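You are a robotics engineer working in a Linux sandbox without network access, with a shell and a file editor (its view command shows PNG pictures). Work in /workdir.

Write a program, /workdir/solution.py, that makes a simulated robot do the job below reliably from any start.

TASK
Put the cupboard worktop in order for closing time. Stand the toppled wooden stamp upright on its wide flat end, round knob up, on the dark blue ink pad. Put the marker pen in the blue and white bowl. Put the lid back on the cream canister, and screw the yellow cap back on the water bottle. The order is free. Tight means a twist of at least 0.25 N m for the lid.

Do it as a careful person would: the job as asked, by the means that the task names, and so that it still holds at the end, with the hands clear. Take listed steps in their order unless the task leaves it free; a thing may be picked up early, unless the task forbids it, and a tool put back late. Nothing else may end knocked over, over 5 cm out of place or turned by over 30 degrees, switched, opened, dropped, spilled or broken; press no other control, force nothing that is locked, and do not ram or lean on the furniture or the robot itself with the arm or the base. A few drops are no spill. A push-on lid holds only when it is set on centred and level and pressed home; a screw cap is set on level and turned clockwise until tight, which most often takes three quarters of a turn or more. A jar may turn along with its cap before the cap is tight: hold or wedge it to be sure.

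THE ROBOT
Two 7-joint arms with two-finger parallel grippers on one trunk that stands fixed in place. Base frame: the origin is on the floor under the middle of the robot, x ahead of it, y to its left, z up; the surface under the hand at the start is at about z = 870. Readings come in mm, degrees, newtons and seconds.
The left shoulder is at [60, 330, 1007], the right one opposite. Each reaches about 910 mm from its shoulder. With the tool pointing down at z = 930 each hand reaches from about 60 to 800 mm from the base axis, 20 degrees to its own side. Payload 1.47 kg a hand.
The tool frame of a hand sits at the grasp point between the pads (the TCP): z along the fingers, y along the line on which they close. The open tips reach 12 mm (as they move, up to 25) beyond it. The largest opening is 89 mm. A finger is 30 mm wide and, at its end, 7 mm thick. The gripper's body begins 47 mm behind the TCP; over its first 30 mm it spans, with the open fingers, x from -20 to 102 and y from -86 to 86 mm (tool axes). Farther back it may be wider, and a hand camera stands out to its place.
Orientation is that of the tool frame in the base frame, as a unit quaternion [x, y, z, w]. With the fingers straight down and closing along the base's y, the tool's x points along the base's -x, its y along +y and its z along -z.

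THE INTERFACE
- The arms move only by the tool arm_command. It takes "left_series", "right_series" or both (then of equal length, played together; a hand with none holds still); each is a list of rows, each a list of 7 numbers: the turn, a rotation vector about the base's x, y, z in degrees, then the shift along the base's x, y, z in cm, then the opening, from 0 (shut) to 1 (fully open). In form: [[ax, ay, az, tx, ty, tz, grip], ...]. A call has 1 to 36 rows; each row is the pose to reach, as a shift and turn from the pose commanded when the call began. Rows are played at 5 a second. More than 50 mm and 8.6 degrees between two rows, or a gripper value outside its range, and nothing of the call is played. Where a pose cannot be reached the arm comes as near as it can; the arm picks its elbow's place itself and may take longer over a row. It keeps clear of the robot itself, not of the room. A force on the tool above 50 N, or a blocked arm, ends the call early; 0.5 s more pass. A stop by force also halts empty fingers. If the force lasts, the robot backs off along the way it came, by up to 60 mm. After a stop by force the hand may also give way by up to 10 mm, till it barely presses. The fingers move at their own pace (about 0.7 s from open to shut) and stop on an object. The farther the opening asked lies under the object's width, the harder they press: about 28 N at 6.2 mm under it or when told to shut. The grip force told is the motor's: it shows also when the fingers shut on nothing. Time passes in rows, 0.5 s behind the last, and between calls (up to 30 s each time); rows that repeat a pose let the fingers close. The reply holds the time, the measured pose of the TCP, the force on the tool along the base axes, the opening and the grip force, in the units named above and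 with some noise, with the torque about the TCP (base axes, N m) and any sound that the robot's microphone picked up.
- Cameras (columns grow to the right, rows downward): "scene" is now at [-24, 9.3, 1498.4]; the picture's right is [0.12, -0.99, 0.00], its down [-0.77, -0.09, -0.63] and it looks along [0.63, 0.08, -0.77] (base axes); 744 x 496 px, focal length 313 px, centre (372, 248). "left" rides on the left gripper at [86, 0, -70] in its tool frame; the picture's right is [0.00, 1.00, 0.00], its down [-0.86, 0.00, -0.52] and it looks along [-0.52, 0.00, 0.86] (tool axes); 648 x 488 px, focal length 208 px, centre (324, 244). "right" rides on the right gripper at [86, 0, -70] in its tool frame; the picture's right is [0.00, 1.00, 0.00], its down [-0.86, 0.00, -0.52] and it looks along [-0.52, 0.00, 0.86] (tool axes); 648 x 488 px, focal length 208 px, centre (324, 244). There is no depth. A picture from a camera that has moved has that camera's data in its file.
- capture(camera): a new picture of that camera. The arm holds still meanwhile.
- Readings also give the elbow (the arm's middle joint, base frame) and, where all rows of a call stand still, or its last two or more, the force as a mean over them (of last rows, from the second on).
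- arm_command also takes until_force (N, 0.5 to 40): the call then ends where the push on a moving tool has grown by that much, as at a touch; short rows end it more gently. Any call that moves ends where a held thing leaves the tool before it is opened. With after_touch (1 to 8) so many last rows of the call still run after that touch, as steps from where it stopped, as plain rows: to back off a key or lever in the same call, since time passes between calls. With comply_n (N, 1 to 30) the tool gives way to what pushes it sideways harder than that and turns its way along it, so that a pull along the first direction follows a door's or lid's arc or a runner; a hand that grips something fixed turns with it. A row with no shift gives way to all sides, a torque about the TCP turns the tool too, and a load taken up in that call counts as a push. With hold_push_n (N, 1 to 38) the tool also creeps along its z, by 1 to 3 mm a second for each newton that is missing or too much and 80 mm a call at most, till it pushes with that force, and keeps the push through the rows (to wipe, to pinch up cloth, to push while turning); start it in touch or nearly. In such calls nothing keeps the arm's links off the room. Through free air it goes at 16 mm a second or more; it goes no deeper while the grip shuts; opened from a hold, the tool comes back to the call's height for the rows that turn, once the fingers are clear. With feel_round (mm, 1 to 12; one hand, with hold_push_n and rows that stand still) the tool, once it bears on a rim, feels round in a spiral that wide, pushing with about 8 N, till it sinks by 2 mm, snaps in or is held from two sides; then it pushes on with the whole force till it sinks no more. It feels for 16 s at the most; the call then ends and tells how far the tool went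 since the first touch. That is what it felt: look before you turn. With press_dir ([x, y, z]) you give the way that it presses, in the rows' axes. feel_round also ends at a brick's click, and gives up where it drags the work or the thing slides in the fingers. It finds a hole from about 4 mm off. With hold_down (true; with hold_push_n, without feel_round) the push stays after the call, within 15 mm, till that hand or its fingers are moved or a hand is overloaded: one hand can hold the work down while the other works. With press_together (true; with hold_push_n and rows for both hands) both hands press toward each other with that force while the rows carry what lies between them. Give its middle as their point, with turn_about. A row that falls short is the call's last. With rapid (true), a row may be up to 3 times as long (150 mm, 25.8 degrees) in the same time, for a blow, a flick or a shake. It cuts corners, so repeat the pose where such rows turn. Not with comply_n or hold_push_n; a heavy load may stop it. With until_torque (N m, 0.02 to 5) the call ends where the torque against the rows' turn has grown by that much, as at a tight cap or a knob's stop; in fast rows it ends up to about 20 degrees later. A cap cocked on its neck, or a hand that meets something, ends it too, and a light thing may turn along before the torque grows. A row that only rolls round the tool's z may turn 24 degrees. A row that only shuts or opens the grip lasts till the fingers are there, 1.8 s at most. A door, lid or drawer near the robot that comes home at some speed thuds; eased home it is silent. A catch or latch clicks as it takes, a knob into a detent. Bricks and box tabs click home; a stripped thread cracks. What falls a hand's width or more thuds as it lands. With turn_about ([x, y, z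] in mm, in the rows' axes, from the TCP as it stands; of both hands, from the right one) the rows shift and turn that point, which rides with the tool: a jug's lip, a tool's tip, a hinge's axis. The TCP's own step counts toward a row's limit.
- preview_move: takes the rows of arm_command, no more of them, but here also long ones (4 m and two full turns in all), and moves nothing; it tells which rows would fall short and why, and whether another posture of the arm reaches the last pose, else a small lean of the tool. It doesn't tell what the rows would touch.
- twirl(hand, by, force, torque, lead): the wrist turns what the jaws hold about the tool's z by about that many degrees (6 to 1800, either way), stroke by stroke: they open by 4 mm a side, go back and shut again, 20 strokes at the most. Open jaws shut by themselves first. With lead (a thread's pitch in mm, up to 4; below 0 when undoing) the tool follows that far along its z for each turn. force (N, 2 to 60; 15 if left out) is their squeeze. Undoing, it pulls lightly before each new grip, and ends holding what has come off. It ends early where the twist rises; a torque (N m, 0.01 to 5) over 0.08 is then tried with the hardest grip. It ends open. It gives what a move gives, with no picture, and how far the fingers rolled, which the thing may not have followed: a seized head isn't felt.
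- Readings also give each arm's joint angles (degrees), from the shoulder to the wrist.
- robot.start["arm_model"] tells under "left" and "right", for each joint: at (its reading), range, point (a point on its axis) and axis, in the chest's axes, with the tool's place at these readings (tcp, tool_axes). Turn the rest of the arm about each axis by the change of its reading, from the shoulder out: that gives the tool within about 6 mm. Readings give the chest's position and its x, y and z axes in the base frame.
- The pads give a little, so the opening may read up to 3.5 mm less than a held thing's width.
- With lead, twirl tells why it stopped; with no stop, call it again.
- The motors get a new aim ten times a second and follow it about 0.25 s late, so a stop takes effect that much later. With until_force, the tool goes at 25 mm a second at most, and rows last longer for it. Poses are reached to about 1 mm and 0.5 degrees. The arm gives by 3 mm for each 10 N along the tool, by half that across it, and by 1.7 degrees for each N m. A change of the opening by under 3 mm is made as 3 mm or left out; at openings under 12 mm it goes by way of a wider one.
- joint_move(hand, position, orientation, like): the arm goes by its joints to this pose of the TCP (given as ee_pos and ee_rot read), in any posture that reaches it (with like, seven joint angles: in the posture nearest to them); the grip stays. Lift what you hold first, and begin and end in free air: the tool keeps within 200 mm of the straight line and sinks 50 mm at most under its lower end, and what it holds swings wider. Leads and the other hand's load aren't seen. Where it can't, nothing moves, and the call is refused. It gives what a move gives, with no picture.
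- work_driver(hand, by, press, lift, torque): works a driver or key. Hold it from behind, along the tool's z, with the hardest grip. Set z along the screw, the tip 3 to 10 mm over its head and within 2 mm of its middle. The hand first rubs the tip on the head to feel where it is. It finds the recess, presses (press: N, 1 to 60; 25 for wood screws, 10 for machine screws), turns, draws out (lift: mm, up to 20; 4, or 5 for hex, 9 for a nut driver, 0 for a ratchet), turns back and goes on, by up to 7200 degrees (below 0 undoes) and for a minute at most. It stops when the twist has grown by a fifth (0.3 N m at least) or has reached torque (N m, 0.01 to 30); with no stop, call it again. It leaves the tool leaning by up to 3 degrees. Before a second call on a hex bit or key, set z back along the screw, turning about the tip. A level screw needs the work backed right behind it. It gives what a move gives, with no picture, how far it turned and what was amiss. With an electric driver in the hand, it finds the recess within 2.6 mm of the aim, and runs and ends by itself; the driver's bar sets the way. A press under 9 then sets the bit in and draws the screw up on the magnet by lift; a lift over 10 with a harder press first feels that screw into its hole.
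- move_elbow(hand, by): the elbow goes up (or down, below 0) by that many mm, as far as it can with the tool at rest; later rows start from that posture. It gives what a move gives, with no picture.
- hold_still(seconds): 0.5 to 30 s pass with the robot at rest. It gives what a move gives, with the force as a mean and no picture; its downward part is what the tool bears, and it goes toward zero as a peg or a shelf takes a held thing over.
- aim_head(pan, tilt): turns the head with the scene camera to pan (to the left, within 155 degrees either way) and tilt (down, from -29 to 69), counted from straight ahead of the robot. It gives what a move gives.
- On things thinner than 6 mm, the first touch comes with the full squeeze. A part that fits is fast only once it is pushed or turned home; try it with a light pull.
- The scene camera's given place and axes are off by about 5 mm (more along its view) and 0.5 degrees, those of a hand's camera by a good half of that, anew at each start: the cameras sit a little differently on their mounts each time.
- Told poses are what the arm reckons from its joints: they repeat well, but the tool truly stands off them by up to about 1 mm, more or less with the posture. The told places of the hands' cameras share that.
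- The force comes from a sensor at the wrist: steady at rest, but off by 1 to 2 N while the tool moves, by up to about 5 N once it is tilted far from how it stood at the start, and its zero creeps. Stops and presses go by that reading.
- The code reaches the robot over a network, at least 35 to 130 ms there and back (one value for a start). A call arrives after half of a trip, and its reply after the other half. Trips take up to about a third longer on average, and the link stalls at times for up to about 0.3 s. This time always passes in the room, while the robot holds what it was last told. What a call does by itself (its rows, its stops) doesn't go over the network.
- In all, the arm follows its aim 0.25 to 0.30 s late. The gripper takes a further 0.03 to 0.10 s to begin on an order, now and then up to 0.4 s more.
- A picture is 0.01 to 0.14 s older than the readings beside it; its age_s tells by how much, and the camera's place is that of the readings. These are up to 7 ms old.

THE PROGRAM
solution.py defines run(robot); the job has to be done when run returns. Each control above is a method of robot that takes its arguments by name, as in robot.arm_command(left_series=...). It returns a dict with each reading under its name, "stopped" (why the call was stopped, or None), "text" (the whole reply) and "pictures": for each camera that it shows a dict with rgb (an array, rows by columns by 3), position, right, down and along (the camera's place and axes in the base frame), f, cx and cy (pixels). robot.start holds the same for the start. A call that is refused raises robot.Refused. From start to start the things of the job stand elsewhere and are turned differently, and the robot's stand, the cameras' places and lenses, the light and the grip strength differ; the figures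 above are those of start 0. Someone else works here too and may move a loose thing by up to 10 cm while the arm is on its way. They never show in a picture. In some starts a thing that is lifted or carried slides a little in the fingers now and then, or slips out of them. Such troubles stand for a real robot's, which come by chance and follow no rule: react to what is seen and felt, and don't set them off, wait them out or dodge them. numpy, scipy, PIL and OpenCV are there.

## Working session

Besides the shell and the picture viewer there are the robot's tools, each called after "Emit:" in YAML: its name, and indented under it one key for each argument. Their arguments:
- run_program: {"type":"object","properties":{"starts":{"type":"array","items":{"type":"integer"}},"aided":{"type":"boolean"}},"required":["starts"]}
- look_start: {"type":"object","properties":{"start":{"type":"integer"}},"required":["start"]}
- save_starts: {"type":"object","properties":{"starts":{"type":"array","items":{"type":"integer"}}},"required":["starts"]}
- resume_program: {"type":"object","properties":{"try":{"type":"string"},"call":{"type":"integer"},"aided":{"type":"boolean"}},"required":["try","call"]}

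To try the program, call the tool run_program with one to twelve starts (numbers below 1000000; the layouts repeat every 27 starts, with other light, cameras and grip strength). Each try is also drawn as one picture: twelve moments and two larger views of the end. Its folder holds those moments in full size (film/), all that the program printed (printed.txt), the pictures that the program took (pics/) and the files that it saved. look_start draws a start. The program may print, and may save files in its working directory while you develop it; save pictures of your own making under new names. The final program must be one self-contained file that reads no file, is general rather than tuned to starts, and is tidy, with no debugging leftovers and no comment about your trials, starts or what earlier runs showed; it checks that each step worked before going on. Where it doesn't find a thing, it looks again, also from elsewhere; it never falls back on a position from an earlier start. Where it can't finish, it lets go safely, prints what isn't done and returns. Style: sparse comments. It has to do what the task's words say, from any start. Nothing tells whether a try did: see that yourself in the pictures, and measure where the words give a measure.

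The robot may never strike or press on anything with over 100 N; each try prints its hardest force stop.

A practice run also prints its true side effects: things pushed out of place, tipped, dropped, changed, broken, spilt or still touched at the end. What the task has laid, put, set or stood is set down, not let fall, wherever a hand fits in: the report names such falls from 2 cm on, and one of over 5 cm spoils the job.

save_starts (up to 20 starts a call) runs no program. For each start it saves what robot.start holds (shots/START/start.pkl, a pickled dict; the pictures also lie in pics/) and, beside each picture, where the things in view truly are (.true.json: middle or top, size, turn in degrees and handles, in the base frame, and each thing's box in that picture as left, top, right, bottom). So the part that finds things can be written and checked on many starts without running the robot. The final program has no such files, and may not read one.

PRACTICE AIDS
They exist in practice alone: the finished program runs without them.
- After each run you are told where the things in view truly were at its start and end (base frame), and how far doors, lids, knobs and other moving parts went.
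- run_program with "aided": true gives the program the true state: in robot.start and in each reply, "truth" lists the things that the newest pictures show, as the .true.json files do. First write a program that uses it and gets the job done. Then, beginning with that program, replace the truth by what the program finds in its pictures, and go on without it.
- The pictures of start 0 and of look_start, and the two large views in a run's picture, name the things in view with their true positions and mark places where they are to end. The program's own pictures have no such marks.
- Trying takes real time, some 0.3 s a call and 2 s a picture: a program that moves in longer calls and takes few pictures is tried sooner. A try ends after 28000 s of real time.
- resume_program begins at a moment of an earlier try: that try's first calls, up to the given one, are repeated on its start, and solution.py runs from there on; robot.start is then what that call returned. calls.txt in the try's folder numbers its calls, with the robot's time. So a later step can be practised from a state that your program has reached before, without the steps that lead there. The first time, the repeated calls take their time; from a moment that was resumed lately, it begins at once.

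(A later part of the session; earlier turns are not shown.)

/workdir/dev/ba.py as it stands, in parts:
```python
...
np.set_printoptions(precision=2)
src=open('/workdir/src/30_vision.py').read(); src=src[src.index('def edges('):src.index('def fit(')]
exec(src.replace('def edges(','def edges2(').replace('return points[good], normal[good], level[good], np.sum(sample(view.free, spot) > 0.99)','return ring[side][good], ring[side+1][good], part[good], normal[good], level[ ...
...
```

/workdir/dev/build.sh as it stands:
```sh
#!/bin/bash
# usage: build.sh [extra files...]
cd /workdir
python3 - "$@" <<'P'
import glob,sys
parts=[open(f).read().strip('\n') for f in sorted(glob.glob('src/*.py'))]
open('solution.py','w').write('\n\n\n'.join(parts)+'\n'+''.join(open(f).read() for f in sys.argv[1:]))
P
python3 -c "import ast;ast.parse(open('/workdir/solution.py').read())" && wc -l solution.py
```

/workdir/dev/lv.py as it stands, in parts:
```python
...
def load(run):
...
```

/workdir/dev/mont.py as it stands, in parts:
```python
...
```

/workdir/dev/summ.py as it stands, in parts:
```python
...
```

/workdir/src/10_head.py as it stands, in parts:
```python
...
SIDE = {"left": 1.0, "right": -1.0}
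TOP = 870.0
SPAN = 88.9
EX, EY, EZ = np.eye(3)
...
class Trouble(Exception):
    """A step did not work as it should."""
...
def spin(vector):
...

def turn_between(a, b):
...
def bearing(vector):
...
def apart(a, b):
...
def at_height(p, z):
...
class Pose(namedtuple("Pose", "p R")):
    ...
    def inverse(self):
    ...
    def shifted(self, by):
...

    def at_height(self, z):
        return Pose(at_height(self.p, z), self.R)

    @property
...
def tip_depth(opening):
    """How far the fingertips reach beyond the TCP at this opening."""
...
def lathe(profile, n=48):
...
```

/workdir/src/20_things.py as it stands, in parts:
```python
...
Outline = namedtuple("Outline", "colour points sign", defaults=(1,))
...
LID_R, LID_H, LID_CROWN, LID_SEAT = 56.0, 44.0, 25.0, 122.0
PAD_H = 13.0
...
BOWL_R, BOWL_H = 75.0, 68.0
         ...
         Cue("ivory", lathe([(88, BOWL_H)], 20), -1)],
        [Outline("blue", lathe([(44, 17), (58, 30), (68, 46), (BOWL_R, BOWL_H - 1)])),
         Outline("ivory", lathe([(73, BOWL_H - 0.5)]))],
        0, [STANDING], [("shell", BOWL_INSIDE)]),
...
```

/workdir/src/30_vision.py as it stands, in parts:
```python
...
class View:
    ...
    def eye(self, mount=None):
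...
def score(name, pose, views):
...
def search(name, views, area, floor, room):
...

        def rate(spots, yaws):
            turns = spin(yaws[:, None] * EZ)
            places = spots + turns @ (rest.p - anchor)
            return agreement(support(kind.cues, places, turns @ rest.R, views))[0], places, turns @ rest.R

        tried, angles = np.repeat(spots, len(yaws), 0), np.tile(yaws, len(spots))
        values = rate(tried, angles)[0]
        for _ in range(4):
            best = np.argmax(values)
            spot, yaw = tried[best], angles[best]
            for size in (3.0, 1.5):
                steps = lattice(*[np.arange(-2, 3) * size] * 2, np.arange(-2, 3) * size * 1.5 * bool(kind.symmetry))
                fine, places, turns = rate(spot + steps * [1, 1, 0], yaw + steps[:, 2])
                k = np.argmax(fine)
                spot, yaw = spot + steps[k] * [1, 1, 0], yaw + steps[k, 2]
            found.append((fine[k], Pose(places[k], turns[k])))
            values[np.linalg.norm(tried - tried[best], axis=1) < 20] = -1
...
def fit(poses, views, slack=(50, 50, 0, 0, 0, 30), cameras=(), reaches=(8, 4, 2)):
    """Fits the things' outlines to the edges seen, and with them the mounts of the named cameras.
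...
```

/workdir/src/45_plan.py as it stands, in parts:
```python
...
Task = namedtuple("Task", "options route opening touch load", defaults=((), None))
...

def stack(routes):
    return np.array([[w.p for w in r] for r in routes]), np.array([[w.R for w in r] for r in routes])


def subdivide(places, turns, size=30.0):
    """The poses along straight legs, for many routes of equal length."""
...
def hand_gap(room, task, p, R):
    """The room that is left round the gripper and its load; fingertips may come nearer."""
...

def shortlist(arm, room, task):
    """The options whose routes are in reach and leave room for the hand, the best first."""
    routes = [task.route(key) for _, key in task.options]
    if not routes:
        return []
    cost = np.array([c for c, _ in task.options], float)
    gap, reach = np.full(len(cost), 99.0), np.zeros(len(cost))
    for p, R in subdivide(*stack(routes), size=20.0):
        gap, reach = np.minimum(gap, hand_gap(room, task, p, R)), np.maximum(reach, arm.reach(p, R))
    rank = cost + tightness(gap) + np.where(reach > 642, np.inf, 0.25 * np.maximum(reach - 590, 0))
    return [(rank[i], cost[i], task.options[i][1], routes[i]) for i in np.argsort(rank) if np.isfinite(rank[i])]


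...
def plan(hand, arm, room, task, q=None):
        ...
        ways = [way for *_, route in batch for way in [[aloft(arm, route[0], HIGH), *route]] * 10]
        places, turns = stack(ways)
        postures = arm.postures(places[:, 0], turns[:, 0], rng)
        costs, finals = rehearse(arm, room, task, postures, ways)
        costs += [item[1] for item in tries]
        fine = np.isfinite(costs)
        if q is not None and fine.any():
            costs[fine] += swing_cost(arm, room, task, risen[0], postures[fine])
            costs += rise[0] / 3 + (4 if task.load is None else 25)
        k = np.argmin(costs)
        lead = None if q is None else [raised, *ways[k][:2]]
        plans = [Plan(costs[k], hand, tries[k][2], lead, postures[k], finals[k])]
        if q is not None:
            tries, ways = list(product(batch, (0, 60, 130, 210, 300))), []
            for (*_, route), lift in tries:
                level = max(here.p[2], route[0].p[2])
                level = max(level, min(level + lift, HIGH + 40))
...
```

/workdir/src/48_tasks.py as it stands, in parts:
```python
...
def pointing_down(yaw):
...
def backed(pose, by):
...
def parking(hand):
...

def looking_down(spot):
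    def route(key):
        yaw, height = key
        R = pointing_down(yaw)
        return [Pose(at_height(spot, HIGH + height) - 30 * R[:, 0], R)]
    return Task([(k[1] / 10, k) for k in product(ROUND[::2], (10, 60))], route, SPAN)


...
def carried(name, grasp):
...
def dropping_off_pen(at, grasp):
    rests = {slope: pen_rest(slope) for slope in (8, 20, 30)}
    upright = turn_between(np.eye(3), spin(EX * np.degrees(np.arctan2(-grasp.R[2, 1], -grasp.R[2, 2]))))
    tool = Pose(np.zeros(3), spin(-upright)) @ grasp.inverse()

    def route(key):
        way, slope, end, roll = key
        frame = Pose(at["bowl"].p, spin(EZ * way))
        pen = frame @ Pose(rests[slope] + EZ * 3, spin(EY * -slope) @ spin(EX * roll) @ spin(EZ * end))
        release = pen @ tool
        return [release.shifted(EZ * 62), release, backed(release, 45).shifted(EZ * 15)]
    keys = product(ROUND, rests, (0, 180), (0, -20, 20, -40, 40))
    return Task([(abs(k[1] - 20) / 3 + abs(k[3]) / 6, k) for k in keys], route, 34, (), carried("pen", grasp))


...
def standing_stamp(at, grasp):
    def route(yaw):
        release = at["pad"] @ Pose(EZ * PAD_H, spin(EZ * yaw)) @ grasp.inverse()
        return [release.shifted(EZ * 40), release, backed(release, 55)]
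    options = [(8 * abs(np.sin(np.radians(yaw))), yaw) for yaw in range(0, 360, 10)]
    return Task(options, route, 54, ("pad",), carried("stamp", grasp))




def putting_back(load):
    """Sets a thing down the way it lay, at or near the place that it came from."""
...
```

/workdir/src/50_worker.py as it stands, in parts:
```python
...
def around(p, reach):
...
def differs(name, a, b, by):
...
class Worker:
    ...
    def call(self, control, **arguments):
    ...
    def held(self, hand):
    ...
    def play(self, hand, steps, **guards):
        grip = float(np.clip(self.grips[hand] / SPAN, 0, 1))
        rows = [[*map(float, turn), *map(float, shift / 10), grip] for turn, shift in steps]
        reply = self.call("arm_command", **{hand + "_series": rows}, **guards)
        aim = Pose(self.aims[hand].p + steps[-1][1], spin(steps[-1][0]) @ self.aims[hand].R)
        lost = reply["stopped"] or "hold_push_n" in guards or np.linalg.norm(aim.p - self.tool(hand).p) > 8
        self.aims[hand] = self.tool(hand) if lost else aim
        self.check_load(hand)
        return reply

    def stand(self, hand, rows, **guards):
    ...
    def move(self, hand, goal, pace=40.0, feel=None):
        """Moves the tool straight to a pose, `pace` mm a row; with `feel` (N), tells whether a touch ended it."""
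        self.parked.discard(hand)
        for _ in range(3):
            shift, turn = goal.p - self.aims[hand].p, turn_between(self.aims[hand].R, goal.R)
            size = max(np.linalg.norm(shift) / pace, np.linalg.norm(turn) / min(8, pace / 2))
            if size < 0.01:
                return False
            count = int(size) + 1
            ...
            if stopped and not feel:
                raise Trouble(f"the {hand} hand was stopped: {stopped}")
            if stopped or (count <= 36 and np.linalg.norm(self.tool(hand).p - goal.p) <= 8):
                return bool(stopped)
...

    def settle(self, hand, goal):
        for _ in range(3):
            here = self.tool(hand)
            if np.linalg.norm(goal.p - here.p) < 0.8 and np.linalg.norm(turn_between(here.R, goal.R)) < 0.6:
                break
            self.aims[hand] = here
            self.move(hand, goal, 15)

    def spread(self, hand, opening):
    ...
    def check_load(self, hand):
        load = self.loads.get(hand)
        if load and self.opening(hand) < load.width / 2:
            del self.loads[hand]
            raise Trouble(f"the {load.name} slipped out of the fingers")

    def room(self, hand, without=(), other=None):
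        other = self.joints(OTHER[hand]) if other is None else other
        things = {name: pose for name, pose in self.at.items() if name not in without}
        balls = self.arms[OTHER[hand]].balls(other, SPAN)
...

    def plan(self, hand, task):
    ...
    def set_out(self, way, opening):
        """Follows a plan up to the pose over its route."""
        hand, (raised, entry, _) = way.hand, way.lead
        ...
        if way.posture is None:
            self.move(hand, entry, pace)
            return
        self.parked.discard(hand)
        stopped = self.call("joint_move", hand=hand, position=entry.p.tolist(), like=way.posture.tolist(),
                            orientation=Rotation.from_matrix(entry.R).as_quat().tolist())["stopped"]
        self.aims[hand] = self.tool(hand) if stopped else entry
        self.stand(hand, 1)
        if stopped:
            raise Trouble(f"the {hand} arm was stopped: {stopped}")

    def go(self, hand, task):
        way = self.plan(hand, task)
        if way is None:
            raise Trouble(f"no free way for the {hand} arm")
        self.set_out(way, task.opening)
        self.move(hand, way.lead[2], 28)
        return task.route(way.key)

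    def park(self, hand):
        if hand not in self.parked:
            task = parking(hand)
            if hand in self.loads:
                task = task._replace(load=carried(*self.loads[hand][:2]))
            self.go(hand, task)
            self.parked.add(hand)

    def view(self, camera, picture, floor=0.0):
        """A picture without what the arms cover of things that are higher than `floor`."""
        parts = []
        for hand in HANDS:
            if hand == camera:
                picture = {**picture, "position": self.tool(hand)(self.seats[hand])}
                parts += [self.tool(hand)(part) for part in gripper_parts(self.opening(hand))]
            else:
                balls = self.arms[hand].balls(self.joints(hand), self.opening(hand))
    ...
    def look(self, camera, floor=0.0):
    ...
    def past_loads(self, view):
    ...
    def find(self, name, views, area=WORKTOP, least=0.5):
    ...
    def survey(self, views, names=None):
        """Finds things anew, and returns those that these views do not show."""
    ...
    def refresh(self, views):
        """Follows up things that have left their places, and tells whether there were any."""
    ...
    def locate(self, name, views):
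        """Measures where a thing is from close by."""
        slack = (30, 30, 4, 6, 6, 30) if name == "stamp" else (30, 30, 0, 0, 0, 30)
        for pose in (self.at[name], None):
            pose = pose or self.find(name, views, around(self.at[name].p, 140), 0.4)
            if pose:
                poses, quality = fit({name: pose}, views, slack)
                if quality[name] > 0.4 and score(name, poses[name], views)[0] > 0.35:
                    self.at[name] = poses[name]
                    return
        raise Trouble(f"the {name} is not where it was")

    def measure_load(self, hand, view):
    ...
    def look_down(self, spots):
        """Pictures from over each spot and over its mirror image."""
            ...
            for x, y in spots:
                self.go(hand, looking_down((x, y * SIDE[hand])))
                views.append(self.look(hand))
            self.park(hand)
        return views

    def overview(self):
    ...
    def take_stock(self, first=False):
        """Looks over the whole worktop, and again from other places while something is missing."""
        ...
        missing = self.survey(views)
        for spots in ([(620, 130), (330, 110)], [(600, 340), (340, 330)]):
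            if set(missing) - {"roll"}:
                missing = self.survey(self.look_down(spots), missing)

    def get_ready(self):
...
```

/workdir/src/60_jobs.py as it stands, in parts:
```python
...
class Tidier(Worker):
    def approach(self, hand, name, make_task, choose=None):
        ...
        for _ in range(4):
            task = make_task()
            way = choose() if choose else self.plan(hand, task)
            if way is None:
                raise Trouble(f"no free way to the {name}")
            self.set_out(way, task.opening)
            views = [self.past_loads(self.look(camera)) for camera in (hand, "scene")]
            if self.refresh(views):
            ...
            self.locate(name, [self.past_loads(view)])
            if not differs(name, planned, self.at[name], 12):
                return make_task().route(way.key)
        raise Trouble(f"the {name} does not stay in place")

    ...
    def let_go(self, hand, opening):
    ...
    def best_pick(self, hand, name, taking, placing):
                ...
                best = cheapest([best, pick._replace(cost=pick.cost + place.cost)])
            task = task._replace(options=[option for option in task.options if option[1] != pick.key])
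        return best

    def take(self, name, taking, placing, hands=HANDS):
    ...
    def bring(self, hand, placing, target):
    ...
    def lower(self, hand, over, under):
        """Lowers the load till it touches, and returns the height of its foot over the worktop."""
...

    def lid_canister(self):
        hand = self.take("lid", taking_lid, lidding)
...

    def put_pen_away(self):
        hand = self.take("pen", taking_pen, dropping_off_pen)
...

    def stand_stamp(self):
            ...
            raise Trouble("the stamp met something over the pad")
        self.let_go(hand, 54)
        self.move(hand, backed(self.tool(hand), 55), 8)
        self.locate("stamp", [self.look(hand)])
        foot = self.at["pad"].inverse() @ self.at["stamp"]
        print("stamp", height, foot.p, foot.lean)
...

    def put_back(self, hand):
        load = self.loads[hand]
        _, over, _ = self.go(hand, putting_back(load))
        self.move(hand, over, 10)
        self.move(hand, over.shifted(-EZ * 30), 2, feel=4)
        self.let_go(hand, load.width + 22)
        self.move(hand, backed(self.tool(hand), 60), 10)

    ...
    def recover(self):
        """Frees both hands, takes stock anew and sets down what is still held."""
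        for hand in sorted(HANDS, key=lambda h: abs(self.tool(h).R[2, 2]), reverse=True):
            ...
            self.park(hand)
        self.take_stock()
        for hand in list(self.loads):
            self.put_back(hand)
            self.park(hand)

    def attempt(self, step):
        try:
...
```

```bash
cd /workdir && python3 - <<'P'
import re
def sub(f,a,b,n=1):
    s=open(f).read(); assert s.count(a)>=1,(f,a); open(f,'w').write(s.replace(a,b) if n==0 else s.replace(a,b,n))
H,T,V,A,PL,K,W,J=['src/'+x+'.py' for x in('10_head','20_things','30_vision','40_arm','45_plan','48_tasks','50_worker','60_jobs')]
sub(H,'''    def at_height(self, z):
        return Pose(at_height(self.p, z), self.R)
''','''    def upright(self, z):
        return Pose(at_height(self.p, z), spin(EZ * bearing(self.R[:, 0])))

    def near(self, other, distance, angle):
        return np.linalg.norm(self.p - other.p) < distance and np.linalg.norm(turn_between(self.R, other.R)) < angle
''')
sub(T,'''        [Outline("blue", lathe([(44, 17), (58, 30), (68, 46), (BOWL_R, BOWL_H - 1)])),
         Outline("ivory", lathe([(73, BOWL_H - 0.5)]))],''','''        [Outline("ivory", lathe([(73, BOWL_H - 0.5)]))],''')
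sub(K,'''    upright = turn_between(np.eye(3), spin(EX * np.degrees(np.arctan2(-grasp.R[2, 1], -grasp.R[2, 2]))))
    tool = Pose(np.zeros(3), spin(-upright)) @ grasp.inverse()
''','''    unrolled = spin(EX * np.degrees(np.arctan2(-grasp.R[2, 1], -grasp.R[2, 2])))
    tool = Pose(np.zeros(3), unrolled) @ grasp.inverse()
''')
sub(K,'''def looking_down(spot):''','''def parking_loaded(hand, R, load):
    def route(key):
        x, y, yaw = key
        return [Pose(np.array([x, y * SIDE[hand], TOP + 370]), spin(EZ * yaw) @ R)]
    keys = product((460, 400, 520), (370, 310, 430), (0, -30, 30, -60, 60))
    return Task([(np.hypot(k[0] - 460, k[1] - 370) / 12 + abs(k[2]) / 10, k) for k in keys],
                route, load.width, (), carried(load.name, load.grasp))


def looking_down(spot):''')
sub(K,'''carried("stamp", grasp))




def putting''','''carried("stamp", grasp))


def putting''')
sub(PL,"costs += rise[0] / 3 + (4 if task.load is None else 25)","costs += rise[0] / 3 + (4 if task.load is None else 40)")
sub(PL,'''def shortlist(arm, room, task):
    """The options whose routes are in reach and leave room for the hand, the best first."""
    routes = [task.route(key) for _, key in task.options]
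    if not routes:
        return []
    cost = np.array([c for c, _ in task.options], float)
    gap, reach = np.full(len(cost), 99.0), np.zeros(len(cost))
    for p, R in subdivide(*stack(routes), size=20.0):
        gap, reach = np.minimum(gap, hand_gap(room, task, p, R)), np.maximum(reach, arm.reach(p, R))
    rank''','''def extremes(arm, room, task, routes):
    """The least room for the hand and the longest reach on each route."""
    gap, reach = np.full(len(routes), 99.0), np.zeros(len(routes))
    for p, R in subdivide(*stack(routes), size=20.0):
        gap, reach = np.minimum(gap, hand_gap(room, task, p, R)), np.maximum(reach, arm.reach(p, R))
    return gap, reach


def shortlist(arm, room, task):
    """The options whose routes are in reach and leave room for the hand, the best first."""
    routes = [task.route(key) for _, key in task.options]
    if not routes:
        return []
    cost = np.array([c for c, _ in task.options], float)
    gap, reach = extremes(arm, room, task, routes)
    rank''')
sub(W,'''        lost = reply["stopped"] or "hold_push_n" in guards or np.linalg.norm(aim.p - self.tool(hand).p) > 8
''','''        short = any("out of reach" in key for key in reply) or not aim.near(self.tool(hand), 8, 3)
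        lost = short or reply["stopped"] or "hold_push_n" in guards
''')
sub(W,"if stopped or (count <= 36 and np.linalg.norm(self.tool(hand).p - goal.p) <= 8):","if stopped or (count <= 36 and goal.near(self.tool(hand), 8, 3)):")
sub(W,'''            here = self.tool(hand)
            if np.linalg.norm(goal.p - here.p) < 0.8 and np.linalg.norm(turn_between(here.R, goal.R)) < 0.6:
                break
            self.aims[hand] = here
''','''            if goal.near(self.tool(hand), 0.8, 0.6):
                break
            self.aims[hand] = self.tool(hand)
''')
sub(W,'''        """Follows a plan up to the pose over its route."""''','''        """Follows a plan up to the pose over its route; False if the controller knows no such way."""''')
sub(W,'''            self.move(hand, entry, pace)
            return
        self.parked.discard(hand)
        stopped = self.call("joint_move", hand=hand, position=entry.p.tolist(), like=way.posture.tolist(),
                            orientation=Rotation.from_matrix(entry.R).as_quat().tolist())["stopped"]
        self.aims[hand] = self.tool(hand) if stopped else entry
        self.stand(hand, 1)
        if stopped:
            raise Trouble(f"the {hand} arm was stopped: {stopped}")

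    def go(self, hand, task):
        way = self.plan(hand, task)
        if way is None:
            raise Trouble(f"no free way for the {hand} arm")
        self.set_out(way, task.opening)
        self.move(hand, way.lead[2], 28)
        return task.route(way.key)

    def park(self, hand):
        if hand not in self.parked:
            task = parking(hand)
            if hand in self.loads:
                task = task._replace(load=carried(*self.loads[hand][:2]))
            self.go(hand, task)
            self.parked.add(hand)
''','''            self.move(hand, entry, pace)
            return True
        try:
            stopped = self.call("joint_move", hand=hand, position=entry.p.tolist(), like=way.posture.tolist(),
                                orientation=Rotation.from_matrix(entry.R).as_quat().tolist())["stopped"]
        except Trouble:
            return False
        self.parked.discard(hand)
        self.aims[hand] = self.tool(hand) if stopped else entry
        self.stand(hand, 1)
        if stopped:
            raise Trouble(f"the {hand} arm was stopped: {stopped}")
        return True

    def go(self, hand, task):
        """Goes to the start of one of the task's routes and returns that route, or None if there is no way."""
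        for _ in range(3):
            way = self.plan(hand, task)
            if way is None:
                break
            if self.set_out(way, task.opening):
                self.move(hand, way.lead[2], 28)
                return task.route(way.key)
            task = without(task, way.key)
        return None

    def park(self, hand):
        if hand in self.parked:
            return
        stages = [parking_loaded(hand, self.tool(hand).R, self.loads[hand])] if hand in self.loads else [parking(hand)]
        if not all(self.go(hand, task) for task in stages):
            raise Trouble(f"the {hand} arm has no free way back")
        self.parked.add(hand)
''')
sub(W,'''        stages = [parking_loaded(hand, self.tool(hand).R, self.loads[hand])] if hand in self.loads else [parking(hand)]
        if not all(self.go(hand, task) for task in stages):
            raise Trouble(f"the {hand} arm has no free way back")
''','''        load = self.loads.get(hand)
        if load or not self.go(hand, parking(hand)):
            if not self.go(hand, drawing_back(hand, self.tool(hand).R, load)):
                raise Trouble(f"the {hand} arm has no free way back")
            if not load:
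                self.go(hand, parking(hand))
''')
sub(K,'''def parking_loaded(hand, R, load):
    def route(key):
        x, y, yaw = key
        return [Pose(np.array([x, y * SIDE[hand], TOP + 370]), spin(EZ * yaw) @ R)]
    keys = product((460, 400, 520), (370, 310, 430), (0, -30, 30, -60, 60))
    return Task([(np.hypot(k[0] - 460, k[1] - 370) / 12 + abs(k[2]) / 10, k) for k in keys],
                route, load.width, (), carried(load.name, load.grasp))
''','''def drawing_back(hand, R, load):
    """Takes a hand out of the way without tipping it."""
    def route(key):
        x, y, yaw = key
        return [Pose(np.array([x, y * SIDE[hand], TOP + 370]), spin(EZ * yaw) @ R)]
    keys = product((460, 400, 520), (370, 310, 430), (0, -30, 30, -60, 60))
    task = Task([(np.hypot(k[0] - 460, k[1] - 370) / 12 + abs(k[2]) / 10, k) for k in keys], route, SPAN)
    return task._replace(opening=load.width, load=carried(load.name, load.grasp)) if load else task
''')
sub(PL,'''def stack(routes):''','''def without(task, key):
    return task._replace(options=[option for option in task.options if option[1] != key])


def stack(routes):''')
sub(W,'def room(self, hand, without=(), other=None):','def room(self, hand, skip=(), other=None):')
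sub(W,'if name not in without}','if name not in skip}')
sub(W,'''        slack = (30, 30, 4, 6, 6, 30) if name == "stamp" else (30, 30, 0, 0, 0, 30)
        for pose in (self.at[name], None):
            pose = pose or self.find(name, views, around(self.at[name].p, 140), 0.4)
            if pose:
                poses, quality = fit({name: pose}, views, slack)
                if quality[name] > 0.4 and score(name, poses[name], views)[0] > 0.35:
                    self.at[name] = poses[name]
                    return
''','''        for pose in (self.at[name], None):
            pose = pose or self.find(name, views, around(self.at[name].p, 140), 0.4)
            if pose:
                poses, quality = fit({name: pose}, views, (30, 30, 0, 0, 0, 30))
                value, seen = score(name, poses[name], views)
                if (quality[name] > 0.4 and value > 0.35) or (quality[name] > 0.55 and not seen):
                    self.at[name] = poses[name]
                    return
''')
sub(W,'''                self.go(hand, looking_down((x, y * SIDE[hand])))
                views.append(self.look(hand))
''','''                if self.go(hand, looking_down((x, y * SIDE[hand]))):
                    views.append(self.look(hand))
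''')
sub(W,'''        for spots in ([(620, 130), (330, 110)], [(600, 340), (340, 330)]):
            if set(missing) - {"roll"}:
                missing = self.survey(self.look_down(spots), missing)
''','''        for spots in ([(545, 170), (330, 110)], [(545, 360), (340, 330)]):
            if set(missing) - {"roll"}:
                views = self.look_down(spots)
                missing = self.survey(views, missing) if views else missing
''')
sub(J,'''            self.set_out(way, task.opening)
            views''','''            if not self.set_out(way, task.opening):
                self.park(hand)
                continue
            views''')
sub(J,'''            if not differs(name, planned, self.at[name], 12):
                return make_task().route(way.key)
        raise Trouble(f"the {name} does not stay in place")''','''            task = make_task()
            route = task.route(way.key)
            gap, reach = extremes(self.arms[hand], self.room(hand), task, [route])
            if gap[0] > 0 and reach[0] < 647 and not differs(name, planned, self.at[name], 12):
                return route
        raise Trouble(f"the hand could not be set over the {name}")''')
sub(J,"for _ in range(4):\n            task = make_task()","for _ in range(5):\n            task = make_task()")
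sub(J,"task = task._replace(options=[option for option in task.options if option[1] != pick.key])","task = without(task, pick.key)")
s=open(J).read()
a=s.index('    def lid_canister(self):'); b=s.index('    def put_pen_away')
s=s[:a]+'''    def press_lid(self, hand):
        """Presses on the knob with shut fingers, and returns the lid's height under the push."""
        reach = LID_H + tip_depth(0)
        touch = Pose(self.at["lid"].p + EZ * reach, pointing_down(bearing(-self.tool(hand).R[:, 0])))
        self.spread(hand, 0)
        self.move(hand, touch.shifted(EZ * 14), 10)
        if not self.move(hand, touch.shifted(-EZ * 8), 2, feel=4):
            raise Trouble("the lid's knob was not felt")
        self.stand(hand, 12, hold_push_n=22)
        height = self.tool(hand).p[2] - reach - TOP
        self.move(hand, touch.shifted(EZ * 40), 8)
        return height

    def lid_canister(self):
        hand = self.take("lid", taking_lid, lidding)
        self.sounds = ""
        if self.lower(hand, *self.bring(hand, lidding, "canister")[1:]) > LID_SEAT + 8:
            self.stand(hand, 10, hold_push_n=10, feel_round=6)
            self.stand(hand, 5, hold_push_n=2)
        if self.height(hand) > LID_SEAT + 8:
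            raise Trouble("the lid does not go over the rim")
        self.let_go(hand, 46)
        self.at["lid"] = self.at["lid"].upright(TOP + LID_SEAT)
        self.move(hand, self.tool(hand).shifted(EZ * 55), 12)
        self.locate("lid", [self.look(hand)])
        if apart(self.at["lid"].p, self.at["canister"].p) > 8:
            raise Trouble("the lid is not on the canister")
        height = self.press_lid(hand)
        print("lid", round(height, 1), self.sounds.split())
        if self.sounds.rfind("snap") <= self.sounds.rfind("pop") and height > LID_SEAT + 1.5:
            raise Trouble("the lid did not snap home")
        self.placed.add("lid")

'''+s[b:]
open(J,'w').write(s)
sub(J,'''        self.let_go(hand, 54)
        self.move(hand, backed(self.tool(hand), 55), 8)
''','''        self.let_go(hand, 54)
        self.at["stamp"] = self.at["stamp"].upright(TOP + PAD_H)
        self.move(hand, backed(self.tool(hand), 55), 8)
''')
sub(J,'''        _, over, _ = self.go(hand, putting_back(load))
        self.move(hand, over, 10)
        self.move(hand, over.shifted(-EZ * 30), 2, feel=4)
''','''        route = self.go(hand, putting_back(load))
        if route is None:
            raise Trouble(f"there is no place to set the {load.name} down")
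        self.move(hand, route[1], 10)
        self.move(hand, route[1].shifted(-EZ * 30), 2, feel=4)
''')
sub(J,'''        """Frees both hands, takes stock anew and sets down what is still held."""''','''        """Frees both hands, sets down what is still held and takes stock anew."""''')
sub(J,'''        self.take_stock()
        for hand in list(self.loads):
            self.put_back(hand)
            self.park(hand)
''','''        for hand in list(self.loads):
            self.refresh([self.past_loads(view) for view in self.overview()])
            self.put_back(hand)
        self.take_stock()
''')
P
grep -n "at_height(" src/*.py | grep -v "def at_height" | cut -c1-140; dev/build.sh dev/log.py; sed -n 1,200p dev/vt.py
```

```text
src/10_head.py:75:        return Pose(at_height(self.p, z), spin(EZ * bearing(self.R[:, 0])))
src/45_plan.py:122:    spots = at_height(pose.p, max(z, pose.p[2])) - np.arange(0, 300, 10)[:, None] * heading(
src/48_tasks.py:48:        return [Pose(at_height(spot, HIGH + height) - 30 * R[:, 0], R)]
1603 solution.py
import sys,pickle,time,glob
sys.path.insert(0,'/workdir/dev')
from summ import things
from mont import mont
for f in sorted(glob.glob('/workdir/src/[1-6]*.py')): exec(compile(open(f).read(),f,'exec'))
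np.set_printoptions(precision=1,suppress=True,linewidth=170)
NM={'cap':'cap','bottle':'water bottle','canister':'canister','lid':'lid','pad':'ink pad','bowl':'cereal bowl','pen':'marker pen','stamp':'rubber stamp','spray':'spray bottle','roll':'roll of bin bags'}
CEN={'stamp':[0,0,39]}
def mkview(cam,pic,read,mount=None):
    parts=[]
    if cam!='scene':
        tool=Pose(np.array(read[cam+'_ee_pos']),Rotation.from_quat(read[cam+'_ee_rot']).as_matrix())
        parts=[tool(p) for p in gripper_parts(read[cam+'_opening'])]
    v=View(cam,pic,np.zeros(6) if mount is None else mount).hiding(parts); v.rgb=pic['rgb']; return v
def overlay(v,poses,s=1,crop=None):
    im=v.rgb.copy(); im[v.free<.5,0]=np.minimum(255,im[v.free<.5,0].astype(int)+50)
    im=cv2.resize(im,None,fx=s,fy=s,interpolation=cv2.INTER_CUBIC)
    for n,p in poses.items():
        if p is None: continue
        for pts in [o.points for o in KINDS[n].outlines] or [KINDS[n].cues[0].points]:
            uv=v.pixels(p(pts))
            if np.isfinite(uv).all(): cv2.polylines(im,[cv2.convexHull(((uv*s-.5)*16).astype(np.int32))],True,(255,0,255),1,cv2.LINE_AA,4)
    if crop is not None:
        c=(v.pixels(crop[0])*s).astype(int); r=crop[1]*s; im=np.pad(im,((r,r),(r,r),(0,0)))[c[1]:c[1]+2*r,c[0]:c[0]+2*r]
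    return im
if __name__=='__main__':
    names=sys.argv[1].split(',') if sys.argv[1]!='all' else list(KINDS)
    ss=[int(a) for a in sys.argv[2:]] or range(40); res={n:[] for n in names}; tt={n:0 for n in names}; ims=[]
    for s in ss:
        st=pickle.load(open(f'/workdir/shots/{s}/start.pkl','rb')); T=things(s)
        V=[mkview(c,p,st) for c,p in st['pictures'].items()]; P={}
        for n in names:
            t0=time.time(); p=search(n,V,(190,880,-520,460),TOP,Room({})); tt[n]+=time.time()-t0; P[n]=p
            if p is None: print(s,n,'none'); continue
            sc=score(n,p,V)[0]; q=0
            if KINDS[n].outlines: pp,q=fit({n:p},V); p=pp[n]; q=q[n]; P[n]=p
            if NM[n] in T:
                e=apart(p(CEN.get(n,[0,0,0])),T[NM[n]]['centre']); ye=wrap(bearing(p.R[:,0])-T[NM[n]]['yaw']) if KINDS[n].symmetry else 0
                ye=(ye+90)%180-90
                if e>12 or abs(ye)>12: print(s,n,'err',round(e),round(ye),p.p,T[NM[n]]['centre'],round(sc,2),support(KINDS[n].cues,p.p[None],p.R[None],V).T*100)
                res[n].append([e,abs(ye),sc*100,q*100])
            else: res[n].append([0,0,sc*100,q*100]); print(s,n,'(no truth)',p.p,round(sc,2)) if sc<.4 else 0
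        ims+=[overlay(v,P) for v in V]
    for n in names: r=np.array(res[n]); print(n.ljust(9),'t %.2f'%(tt[n]/len(ss)),'err,yaw,score,q: min',r.min(0),'med',np.median(r,0),'max',r.max(0))
    mont(ims[:6],3,'/tmp/m.png',0.85)
```

```bash
cd /workdir && time python3 dev/vt.py bowl 2>&1 | tail -8
```

```text
3 bowl err 14 0 [ 812.5 -213.3  870. ] [799.0, -210.0, 904.0] 0.62 [[40.3 10.5  nan]]
4 bowl err 15 0 [750.9 -84.1 870. ] [737.0, -90.0, 904.0] 0.83 [[93.   2.8  nan]]
9 bowl err 15 0 [818.2 -68.4 870. ] [803.0, -69.0, 904.0] 0.92 [[97.4 37.5 44.8]]
15 bowl err 14 0 [761.4  -9.  870. ] [747.0, -10.0, 904.0] 0.92 [[81.3 40.5 64.9]]
16 bowl err 16 0 [676.4  12.2 870. ] [661.0, 14.0, 904.0] 0.83 [[ 2.4  nan 49.6]]
27 bowl err 12 0 [ 713.5 -246.4  870. ] [704.0, -239.0, 904.0] 0.89 [[23.1 49.6 64.2]]
35 bowl err 12 0 [651.6 -17.5 870. ] [644.0, -27.0, 904.0] 0.82 [[40.5  nan 36.4]]
bowl      t 0.21 err,yaw,score,q: min [ 0.9  0.  49.6 23.1] med [ 6.9  0.  86.1 60.5] max [15.5  0.  97.  77.5]
real	0m12.488s
user	0m12.203s
sys	0m0.922s
```

Emit:
run_program:
  starts: [0,2,3,8]
  aided: true

```text
start 0: the program ran to its end; ended at 256 s after 151 calls; force stops 0; side effects: none; picture: runs/019_start0/film.png
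truly, at the start (base frame, mm): rubber stamp middle [319.0, 265.0, 886.0], turned 100.0 degrees; ink pad middle [305.0, 153.0, 876.0], turned -38.0 degrees; water bottle middle [404.0, 1.0, 976.0], turned 59.0 degrees; canister middle [277.0, -162.0, 937.0], turned -107.0 degrees; marker pen middle [448.0, -368.0, 879.0], turned 174.0 degrees; cereal bowl middle [704.0, -239.0, 904.0], turned -23.0 degrees; spray bottle trigger middle [588.0, 157.0, 1095.0], turned to -0.0 degrees (shut 0.0, open 20.0); spray bottle middle [588.0, 121.0, 1005.0], turned -90.0 degrees; roll of bin bags middle [444.0, 280.0, 896.0], turned 90.0 degrees; lid middle [268.0, -50.0, 876.0], turned 90.0 degrees; lid middle [488.0, -250.0, 892.0], turned 90.0 degrees; sev crumb middle [296.0, 294.0, 872.0], turned 157.0 degrees; sev crumb middle [264.0, 294.0, 872.0], turned 168.0 degrees; sev crumb middle [293.0, 320.0, 872.0], turned 149.0 degrees; sev crumb middle [269.0, 318.0, 872.0], turned 180.0 degrees; sev crumb middle [298.0, 342.0, 872.0], turned -117.0 degrees
truly, at the end (base frame, mm): rubber stamp middle [305.0, 155.0, 922.0], turned 173.0 degrees; ink pad middle [305.0, 153.0, 876.0], turned -38.0 degrees; water bottle middle [404.0, 1.0, 976.0], turned 56.0 degrees; canister middle [278.0, -161.0, 937.0], turned -107.0 degrees; marker pen middle [720.0, -256.0, 919.0], turned -43.0 degrees; cereal bowl middle [704.0, -239.0, 904.0], turned -23.0 degrees; spray bottle trigger middle [588.0, 157.0, 1095.0], turned to -0.0 degrees (shut 0.0, open 20.0); lid middle [277.0, -162.0, 1014.0], turned 134.0 degrees; roll of bin bags middle [444.0, 280.0, 896.0], turned 90.0 degrees; microfibre cloth middle [399.0, 571.0, 873.0], its own corners [[573.0, 411.0, 873.0], [558.0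, 734.0, 873.0], [235.0, 725.0, 874.0], [250.0, 402.0, 873.0]], 100% lying open
truly, parts that move: spray bottle trigger turns from 0 (shut) to 20 (open) degrees: -0 at the start, -0 to -0 on the way, -0 at the end; right store cupboard door turns from 0 (shut) to 108 (open) degrees: 0 at the start, 0 to 0 on the way, 0 at the end
cap 0.0 1.0 {'bottle': np.float64(0.9508196721311475), 'cap': np.float64(0.574468085106383)}
lid 121.9 ['snap']
pen 592
stamp 12.84847226728732 [ 0.36190298 -0.28697299 13.        ] 8.537736462515939e-07

start 2: the program ran to its end; ended at 319 s after 194 calls; force stops 0; side effects: none; picture: runs/019_start2/film.png
truly, at the start (base frame, mm): rubber stamp middle [321.0, 235.0, 886.0], turned 80.0 degrees; ink pad middle [282.0, 162.0, 876.0], turned -122.0 degrees; water bottle middle [374.0, -264.0, 976.0], turned -164.0 degrees; canister middle [268.0, -393.0, 937.0], turned -39.0 degrees; marker pen middle [321.0, -43.0, 879.0], turned -92.0 degrees; cereal bowl middle [690.0, -212.0, 904.0], turned -20.0 degrees; spray bottle trigger middle [587.0, 107.0, 1095.0], turned to -0.0 degrees (shut 0.0, open 20.0); lid middle [267.0, -100.0, 876.0], turned 90.0 degrees; spray bottle middle [587.0, 71.0, 1005.0], turned -90.0 degrees; lid middle [487.0, -300.0, 892.0], turned 90.0 degrees; roll of bin bags middle [444.0, 230.0, 896.0], turned 90.0 degrees; sev crumb middle [268.0, 269.0, 872.0], turned -178.0 degrees; sev crumb middle [295.0, 274.0, 872.0], turned 146.0 degrees; sev crumb middle [270.0, 293.0, 872.0], turned -114.0 degrees
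truly, at the end (base frame, mm): rubber stamp middle [289.0, 169.0, 922.0], turned -123.0 degrees; ink pad middle [284.0, 170.0, 876.0], turned -122.0 degrees; water bottle middle [374.0, -263.0, 976.0], turned -164.0 degrees; canister middle [269.0, -393.0, 937.0], turned -39.0 degrees; marker pen middle [700.0, -191.0, 919.0], turned -120.0 degrees; cereal bowl middle [690.0, -212.0, 904.0], turned -20.0 degrees; lid middle [374.0, -263.0, 1080.0], turned 90.0 degrees; lid middle [269.0, -393.0, 1014.0], turned -120.0 degrees; spray bottle trigger middle [587.0, 107.0, 1095.0], turned to -0.0 degrees (shut 0.0, open 20.0); microfibre cloth middle [399.0, 521.0, 873.0], its own corners [[573.0, 361.0, 873.0], [558.0, 684.0, 873.0], [235.0, 675.0, 874.0], [250.0, 352.0, 873.0]], 100% lying open; roll of bin bags middle [444.0, 230.0, 896.0], turned 90.0 degrees
truly, parts that move: spray bottle trigger turns from 0 (shut) to 20 (open) degrees: -0 at the start, -0 to -0 on the way, -0 at the end; right store cupboard door turns from 0 (shut) to 108 (open) degrees: 0 at the start, 0 to 0 on the way, 0 at the end
cap 1.0 1.2 {'bottle': np.float64(0.8360655737704918), 'cap': np.float64(0.5526315789473685)}
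lid 121.6 ['snap']
pen 356
Trouble: the stamp is not where it was.
stamp 15.61153987017758 [-2.51072278 -4.1805656  13.        ] 8.537736462515939e-07

start 3: the program ran to its end; ended at 626 s after 367 calls; force stops 0; side effects: none; picture: runs/019_start3/film.png
truly, at the start (base frame, mm): rubber stamp middle [419.0, 215.0, 886.0], turned 100.0 degrees; ink pad middle [359.0, 12.0, 876.0], turned -50.0 degrees; water bottle middle [653.0, -247.0, 976.0], turned -4.0 degrees; canister middle [418.0, -375.0, 937.0], turned 94.0 degrees; marker pen middle [610.0, -132.0, 879.0], turned 38.0 degrees; cereal bowl middle [799.0, -210.0, 904.0], turned 89.0 degrees; spray bottle trigger middle [720.0, 4.0, 1095.0], turned to -0.0 degrees (shut 0.0, open 20.0); lid middle [400.0, -202.0, 876.0], turned 90.0 degrees; spray bottle middle [720.0, -32.0, 1005.0], turned -90.0 degrees; roll of bin bags middle [544.0, 230.0, 896.0], turned 90.0 degrees
truly, at the end (base frame, mm): rubber stamp middle [420.0, 214.0, 886.0], turned 97.0 degrees; ink pad middle [359.0, 12.0, 876.0], turned -50.0 degrees; water bottle middle [653.0, -247.0, 976.0], turned -4.0 degrees; canister middle [418.0, -374.0, 937.0], turned 94.0 degrees; marker pen middle [809.0, -199.0, 923.0], turned 62.0 degrees; cereal bowl middle [799.0, -210.0, 904.0], turned 88.0 degrees; sev crumb middle [396.0, 244.0, 872.0], turned 157.0 degrees; sev crumb middle [394.0, 270.0, 872.0], turned 149.0 degrees; sev crumb middle [364.0, 244.0, 872.0], turned 168.0 degrees; sev crumb middle [370.0, 267.0, 872.0], turned 180.0 degrees; sev crumb middle [399.0, 291.0, 872.0], turned -117.0 degrees; roll of bin bags middle [544.0, 230.0, 896.0], turned 90.0 degrees; sev crumb middle [370.0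, 293.0, 872.0], turned -114.0 degrees; sev crumb middle [392.0, 319.0, 872.0], turned -129.0 degrees; sev crumb middle [366.0, 317.0, 872.0], turned 147.0 degrees; lid middle [418.0, -374.0, 1013.0], turned 89.0 degrees
truly, parts that move: spray bottle trigger turns from 0 (shut) to 20 (open) degrees: -0 at the start, -0 to -0 on the way, -0 at the end; right store cupboard door turns from 0 (shut) to 108 (open) degrees: 0 at the start, 0 to 0 on the way, 0 at the end
cap -0.5 1.5 {'bottle': np.float64(0.9180327868852459), 'cap': np.float64(0.6721311475409836)}
lid 120.7 ['snap', 'pop', 'snap']
Trouble: the fingers met something on their way to the pen.
pen 428
Trouble: the right arm has no free way back.
Trouble: the right arm has no free way back.
Trouble: the pad is not where it was.
Trouble: the stamp is not where it was.
Trouble: the stamp is not where it was.
Trouble: the stamp is not where it was.
Trouble: the stamp is not where it was.
Not done: the stamp is not on or in the pad.

start 8: the program ran to its end; ended at 587 s after 355 calls; force stops 0; side effects: stamp is still touched; picture: runs/019_start8/film.png
truly, at the start (base frame, mm): rubber stamp middle [423.0, 263.0, 886.0], turned 105.0 degrees; ink pad middle [396.0, 200.0, 876.0], turned 6.0 degrees; water bottle middle [387.0, 53.0, 976.0], turned -58.0 degrees; canister middle [426.0, -306.0, 937.0], turned -148.0 degrees; marker pen middle [447.0, -113.0, 879.0], turned -90.0 degrees; cereal bowl middle [644.0, -27.0, 904.0], turned -92.0 degrees; spray bottle trigger middle [674.0, 157.0, 1095.0], turned to -0.0 degrees (shut 0.0, open 20.0); lid middle [354.0, -50.0, 876.0], turned 90.0 degrees; spray bottle middle [674.0, 121.0, 1005.0], turned -90.0 degrees; roll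 of bin bags middle [544.0, 280.0, 896.0], turned 90.0 degrees; lid middle [574.0, -250.0, 892.0], turned 90.0 degrees
truly, at the end (base frame, mm): rubber stamp middle [442.0, 296.0, 919.0], turned 145.0 degrees; ink pad middle [395.0, 209.0, 876.0], turned 5.0 degrees; water bottle middle [386.0, 52.0, 976.0], turned -58.0 degrees; canister middle [426.0, -306.0, 937.0], turned -148.0 degrees; marker pen middle [657.0, -9.0, 918.0], turned -132.0 degrees; cereal bowl middle [644.0, -27.0, 904.0], turned -92.0 degrees; sev crumb middle [394.0, 320.0, 872.0], turned 149.0 degrees; sev crumb middle [364.0, 294.0, 872.0], turned 168.0 degrees; sev crumb middle [399.0, 341.0, 872.0], turned -117.0 degrees; sev crumb middle [370.0, 317.0, 872.0], turned 180.0 degrees; sev crumb middle [370.0, 343.0, 872.0], turned -114.0 degrees; sev crumb middle [392.0, 369.0, 872.0], turned -129.0 degrees; roll of bin bags middle [544.0, 280.0, 896.0], turned 90.0 degrees; sev crumb middle [366.0, 367.0, 872.0], turned 147.0 degrees; lid middle [386.0, 52.0, 1080.0], turned -24.0 degrees; lid middle [426.0, -306.0, 1013.0], turned 90.0 degrees
truly, parts that move: spray bottle trigger turns from 0 (shut) to 20 (open) degrees: -0 at the start, -0 to -0 on the way, -0 at the end; right store cupboard door turns from 0 (shut) to 108 (open) degrees: 0 at the start, 0 to 0 on the way, 0 at the end
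cap -0.1 1.8 {'bottle': np.float64(0.9508196721311475), 'cap': np.float64(0.6885245901639344)}
lid 121.0 ['snap']
pen 388
Trouble: the stamp does not sit in the fingers as it should.
Trouble: the pad is not where it was.
Trouble: no free way to the pad.
Trouble: neither hand can bring the stamp to its place.
Trouble: no free way to the pad.
Not done: the stamp is not on or in the pad.
```

```bash
cd /workdir && python3 dev/lv.py runs/019_start8 t | sed -n '/> stand_stamp/,$p' | grep -v "> park\|capture" | cut -c1-200 | head -75
```

```text
   > stand_stamp
   > take stamp
   > approach left stamp
122 t 237.5 [cpu 3] joint_m l [381.8, 265.8, 1215.2] F[-0.3, 0.3, -0.3] op88.7   
123 t 238.9 arm_com l [381.8, 265.8, 1215.3] F[-0.2, 0.3, -0.3] op51.9   
126 t 242.2 arm_com l [381.9, 266.6, 965.2] F[-0.1, 0.1, -0.3] op51.9   
      located stamp [423.4 264.4 886. ] err [0.4 1.4 0. ]
   > close_on left stamp
128 t 243.3 arm_com l [381.9, 267.2, 965.6] F[-0.4, 0.2, 0.1] op51.9   
129 t 244.7 arm_com l [394.1, 265.2, 932.5] F[-0.7, 0.2, -0.2] op51.9   
130 t 247.2 arm_com l [404.1, 262.8, 904.5] F[-0.4, 0.0, 0.0] op51.9 until_force=4  
131 t 248.6 arm_com l [405.4, 262.3, 907.4] F[-0.6, -1.0, 4.0] op26.4   
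132 t 250.3 arm_com l [405.5, 262.4, 942.6] F[-0.5, 0.4, -0.5] op26.1   
      TROUBLE measure_load the stamp does not sit in the fingers as it should
      load [-47.3   1.2  38.3] [-91.1  76.2 -66.1] stamp [423.5 264.5 921.2] err [-29.5 -11.5   1.2] lean 89.9 89
      TROUBLE take the stamp does not sit in the fingers as it should
      TROUBLE stand_stamp the stamp does not sit in the fingers as it should
   > recover
134 t 252.5 arm_com l [404.9, 262.6, 982.8] F[-0.5, 0.4, -0.5] op26.1   
135 t 255.5 arm_com l [405.1, 262.2, 1240.3] F[0.0, 0.2, -0.5] op26.1   
136 t 257.4 arm_com l [459.6, 370.2, 1240.0] F[-0.3, 0.4, -1.0] op26.1   
   > put_back left
140 t 259.8 arm_com l [405.3, 262.1, 1240.4] F[0.4, 0.5, -0.6] op26.1   
141 t 262.7 arm_com l [404.5, 262.0, 962.1] F[-0.5, -0.1, -0.3] op26.1   
142 t 264.5 arm_com l [405.2, 262.4, 916.5] F[-0.3, 0.2, -0.7] op26.1   
143 t 266.7 arm_com l [405.7, 262.1, 907.4] F[-0.4, 0.7, 0.4] op26.1 until_force=4 stopped in row 8 (left hand): the force on the tool changed by as much as was asked; the c 
144 t 268.2 arm_com l [405.7, 262.0, 907.4] F[-0.4, 0.2, -0.5] op48.1   
145 t 270.4 arm_com l [384.4, 256.0, 963.4] F[-0.3, 0.1, -0.6] op48.1   
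   > take_stock
146 t 272.5 arm_com l [384.1, 255.7, 1215.1] F[-0.4, 0.2, -0.1] op48.1   
147 t 277.0 joint_m l [420.2, 420.1, 1270.3] F[-0.2, -0.1, -0.1] op48.1   
148 t 278.2 arm_com l [420.2, 420.0, 1270.1] F[-0.3, -0.1, 0.0] op88.7   
152 t 282.0 arm_com l [419.6, 149.7, 1270.9] F[-0.8, 0.0, -0.2] op88.7   
153 t 283.2 arm_com l [420.0, 150.8, 1225.2] F[-0.4, 0.2, 0.0] op88.7   
155 t 284.6 arm_com l [419.5, 150.7, 1270.6] F[-0.2, 0.0, 0.1] op88.7   
156 t 287.9 arm_com l [419.7, 420.2, 1270.4] F[-0.5, 0.0, -0.3] op88.7   
157 t 290.5 arm_com r [415.3, -139.5, 1270.5] F[-0.1, -0.1, -0.4] op88.7   
158 t 291.7 arm_com r [423.3, -134.9, 1224.7] F[-0.4, -0.2, -0.1] op88.7   
160 t 293.1 arm_com r [414.3, -139.6, 1269.7] F[-0.4, -0.2, -0.3] op88.7   
161 t 295.5 arm_com r [419.5, -420.0, 1270.0] F[-0.6, 0.1, -0.4] op88.7   
   > stand_stamp
   > take stamp
   > approach left stamp
162 t 304.4 [cpu 6] arm_com l [395.2, 254.8, 1270.5] F[-0.3, 0.5, -0.2] op51.9   
165 t 308.1 arm_com l [394.7, 255.3, 958.2] F[-0.5, 0.1, 0.0] op51.9   
      located stamp [440.8 297.6 886. ] err [-0.2  0.6  0. ]
   > close_on left stamp
167 t 309.3 arm_com l [395.6, 256.1, 958.5] F[-0.2, 0.2, 0.0] op51.9   
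168 t 310.7 arm_com l [410.9, 268.6, 929.8] F[-0.6, 0.3, -0.1] op51.9   
169 t 313.1 arm_com l [424.9, 281.1, 905.0] F[-0.4, 0.1, -0.2] op51.9 until_force=4  
170 t 314.6 arm_com l [424.9, 281.1, 905.2] F[-0.4, 0.2, 0.0] op31.3   
171 t 316.2 arm_com l [424.9, 280.8, 940.4] F[-0.2, 0.3, -0.3] op31.3   
      load [41.1  0.7 50.2] [-85.2 -98.5  47.1] stamp [441.  297.7 921.4] err [1.  0.7 0.4] lean 90.8 89
   > approach left pad
173 t 318.3 arm_com l [424.3, 281.4, 1044.9] F[-0.5, 0.6, -0.9] op31.3   
174 t 321.7 arm_com l [391.3, 226.6, 1044.5] F[-0.5, 0.2, -0.5] op31.3   
177 t 323.4 arm_com l [390.2, 226.2, 984.8] F[-0.3, -0.2, -0.5] op31.3   
      load [41.8 -0.1 48.8] [-84.1 -98.   46.2] stamp [394.2 208.2 962.1] err [-0.8  2.2  0.1] lean 1.1 2
      located pad [395.1 209.  876.5] err [ 0.1 -0.   0.5]
179 t 324.6 arm_com l [390.4, 227.3, 984.2] F[-0.4, -0.1, -0.5] op31.3   
180 t 326.0 arm_com l [390.4, 227.1, 956.3] F[-0.4, -0.1, -0.7] op31.3   
181 t 328.4 arm_com l [390.7, 227.0, 944.8] F[-0.4, 0.4, 0.7] op31.3 until_force=4 stopped in row 9 (left hand): the force on the tool changed by as much as was asked; the c 
   > confirm left pad
      TROUBLE locate the pad is not where it was
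      located pad [395.1 209.  876.5] err [ 0.1 -0.   0.5]
      TROUBLE confirm the pad is not where it was
      TROUBLE stand_stamp the pad is not where it was
   > recover
183 t 330.6 arm_com l [390.0, 226.9, 985.3] F[-0.5, 0.3, -0.6] op31.3   
184 t 333.6 arm_com l [389.6, 226.6, 1240.1] F[-0.4, 0.1, -0.4] op31.3   
185 t 335.7 arm_com l [460.1, 369.8, 1240.0] F[-0.4, 0.2, -0.8] op31.3   
   > put_back left
189 t 339.6 arm_com l [424.6, 281.2, 1240.7] F[-0.2, 0.0, -0.7] op31.3   
190 t 342.6 arm_com l [424.2, 281.2, 959.4] F[-0.1, 0.2, -0.7] op31.3   
191 t 344.4 arm_com l [424.5, 281.0, 915.1] F[-0.5, 0.4, -0.6] op31.3   
```

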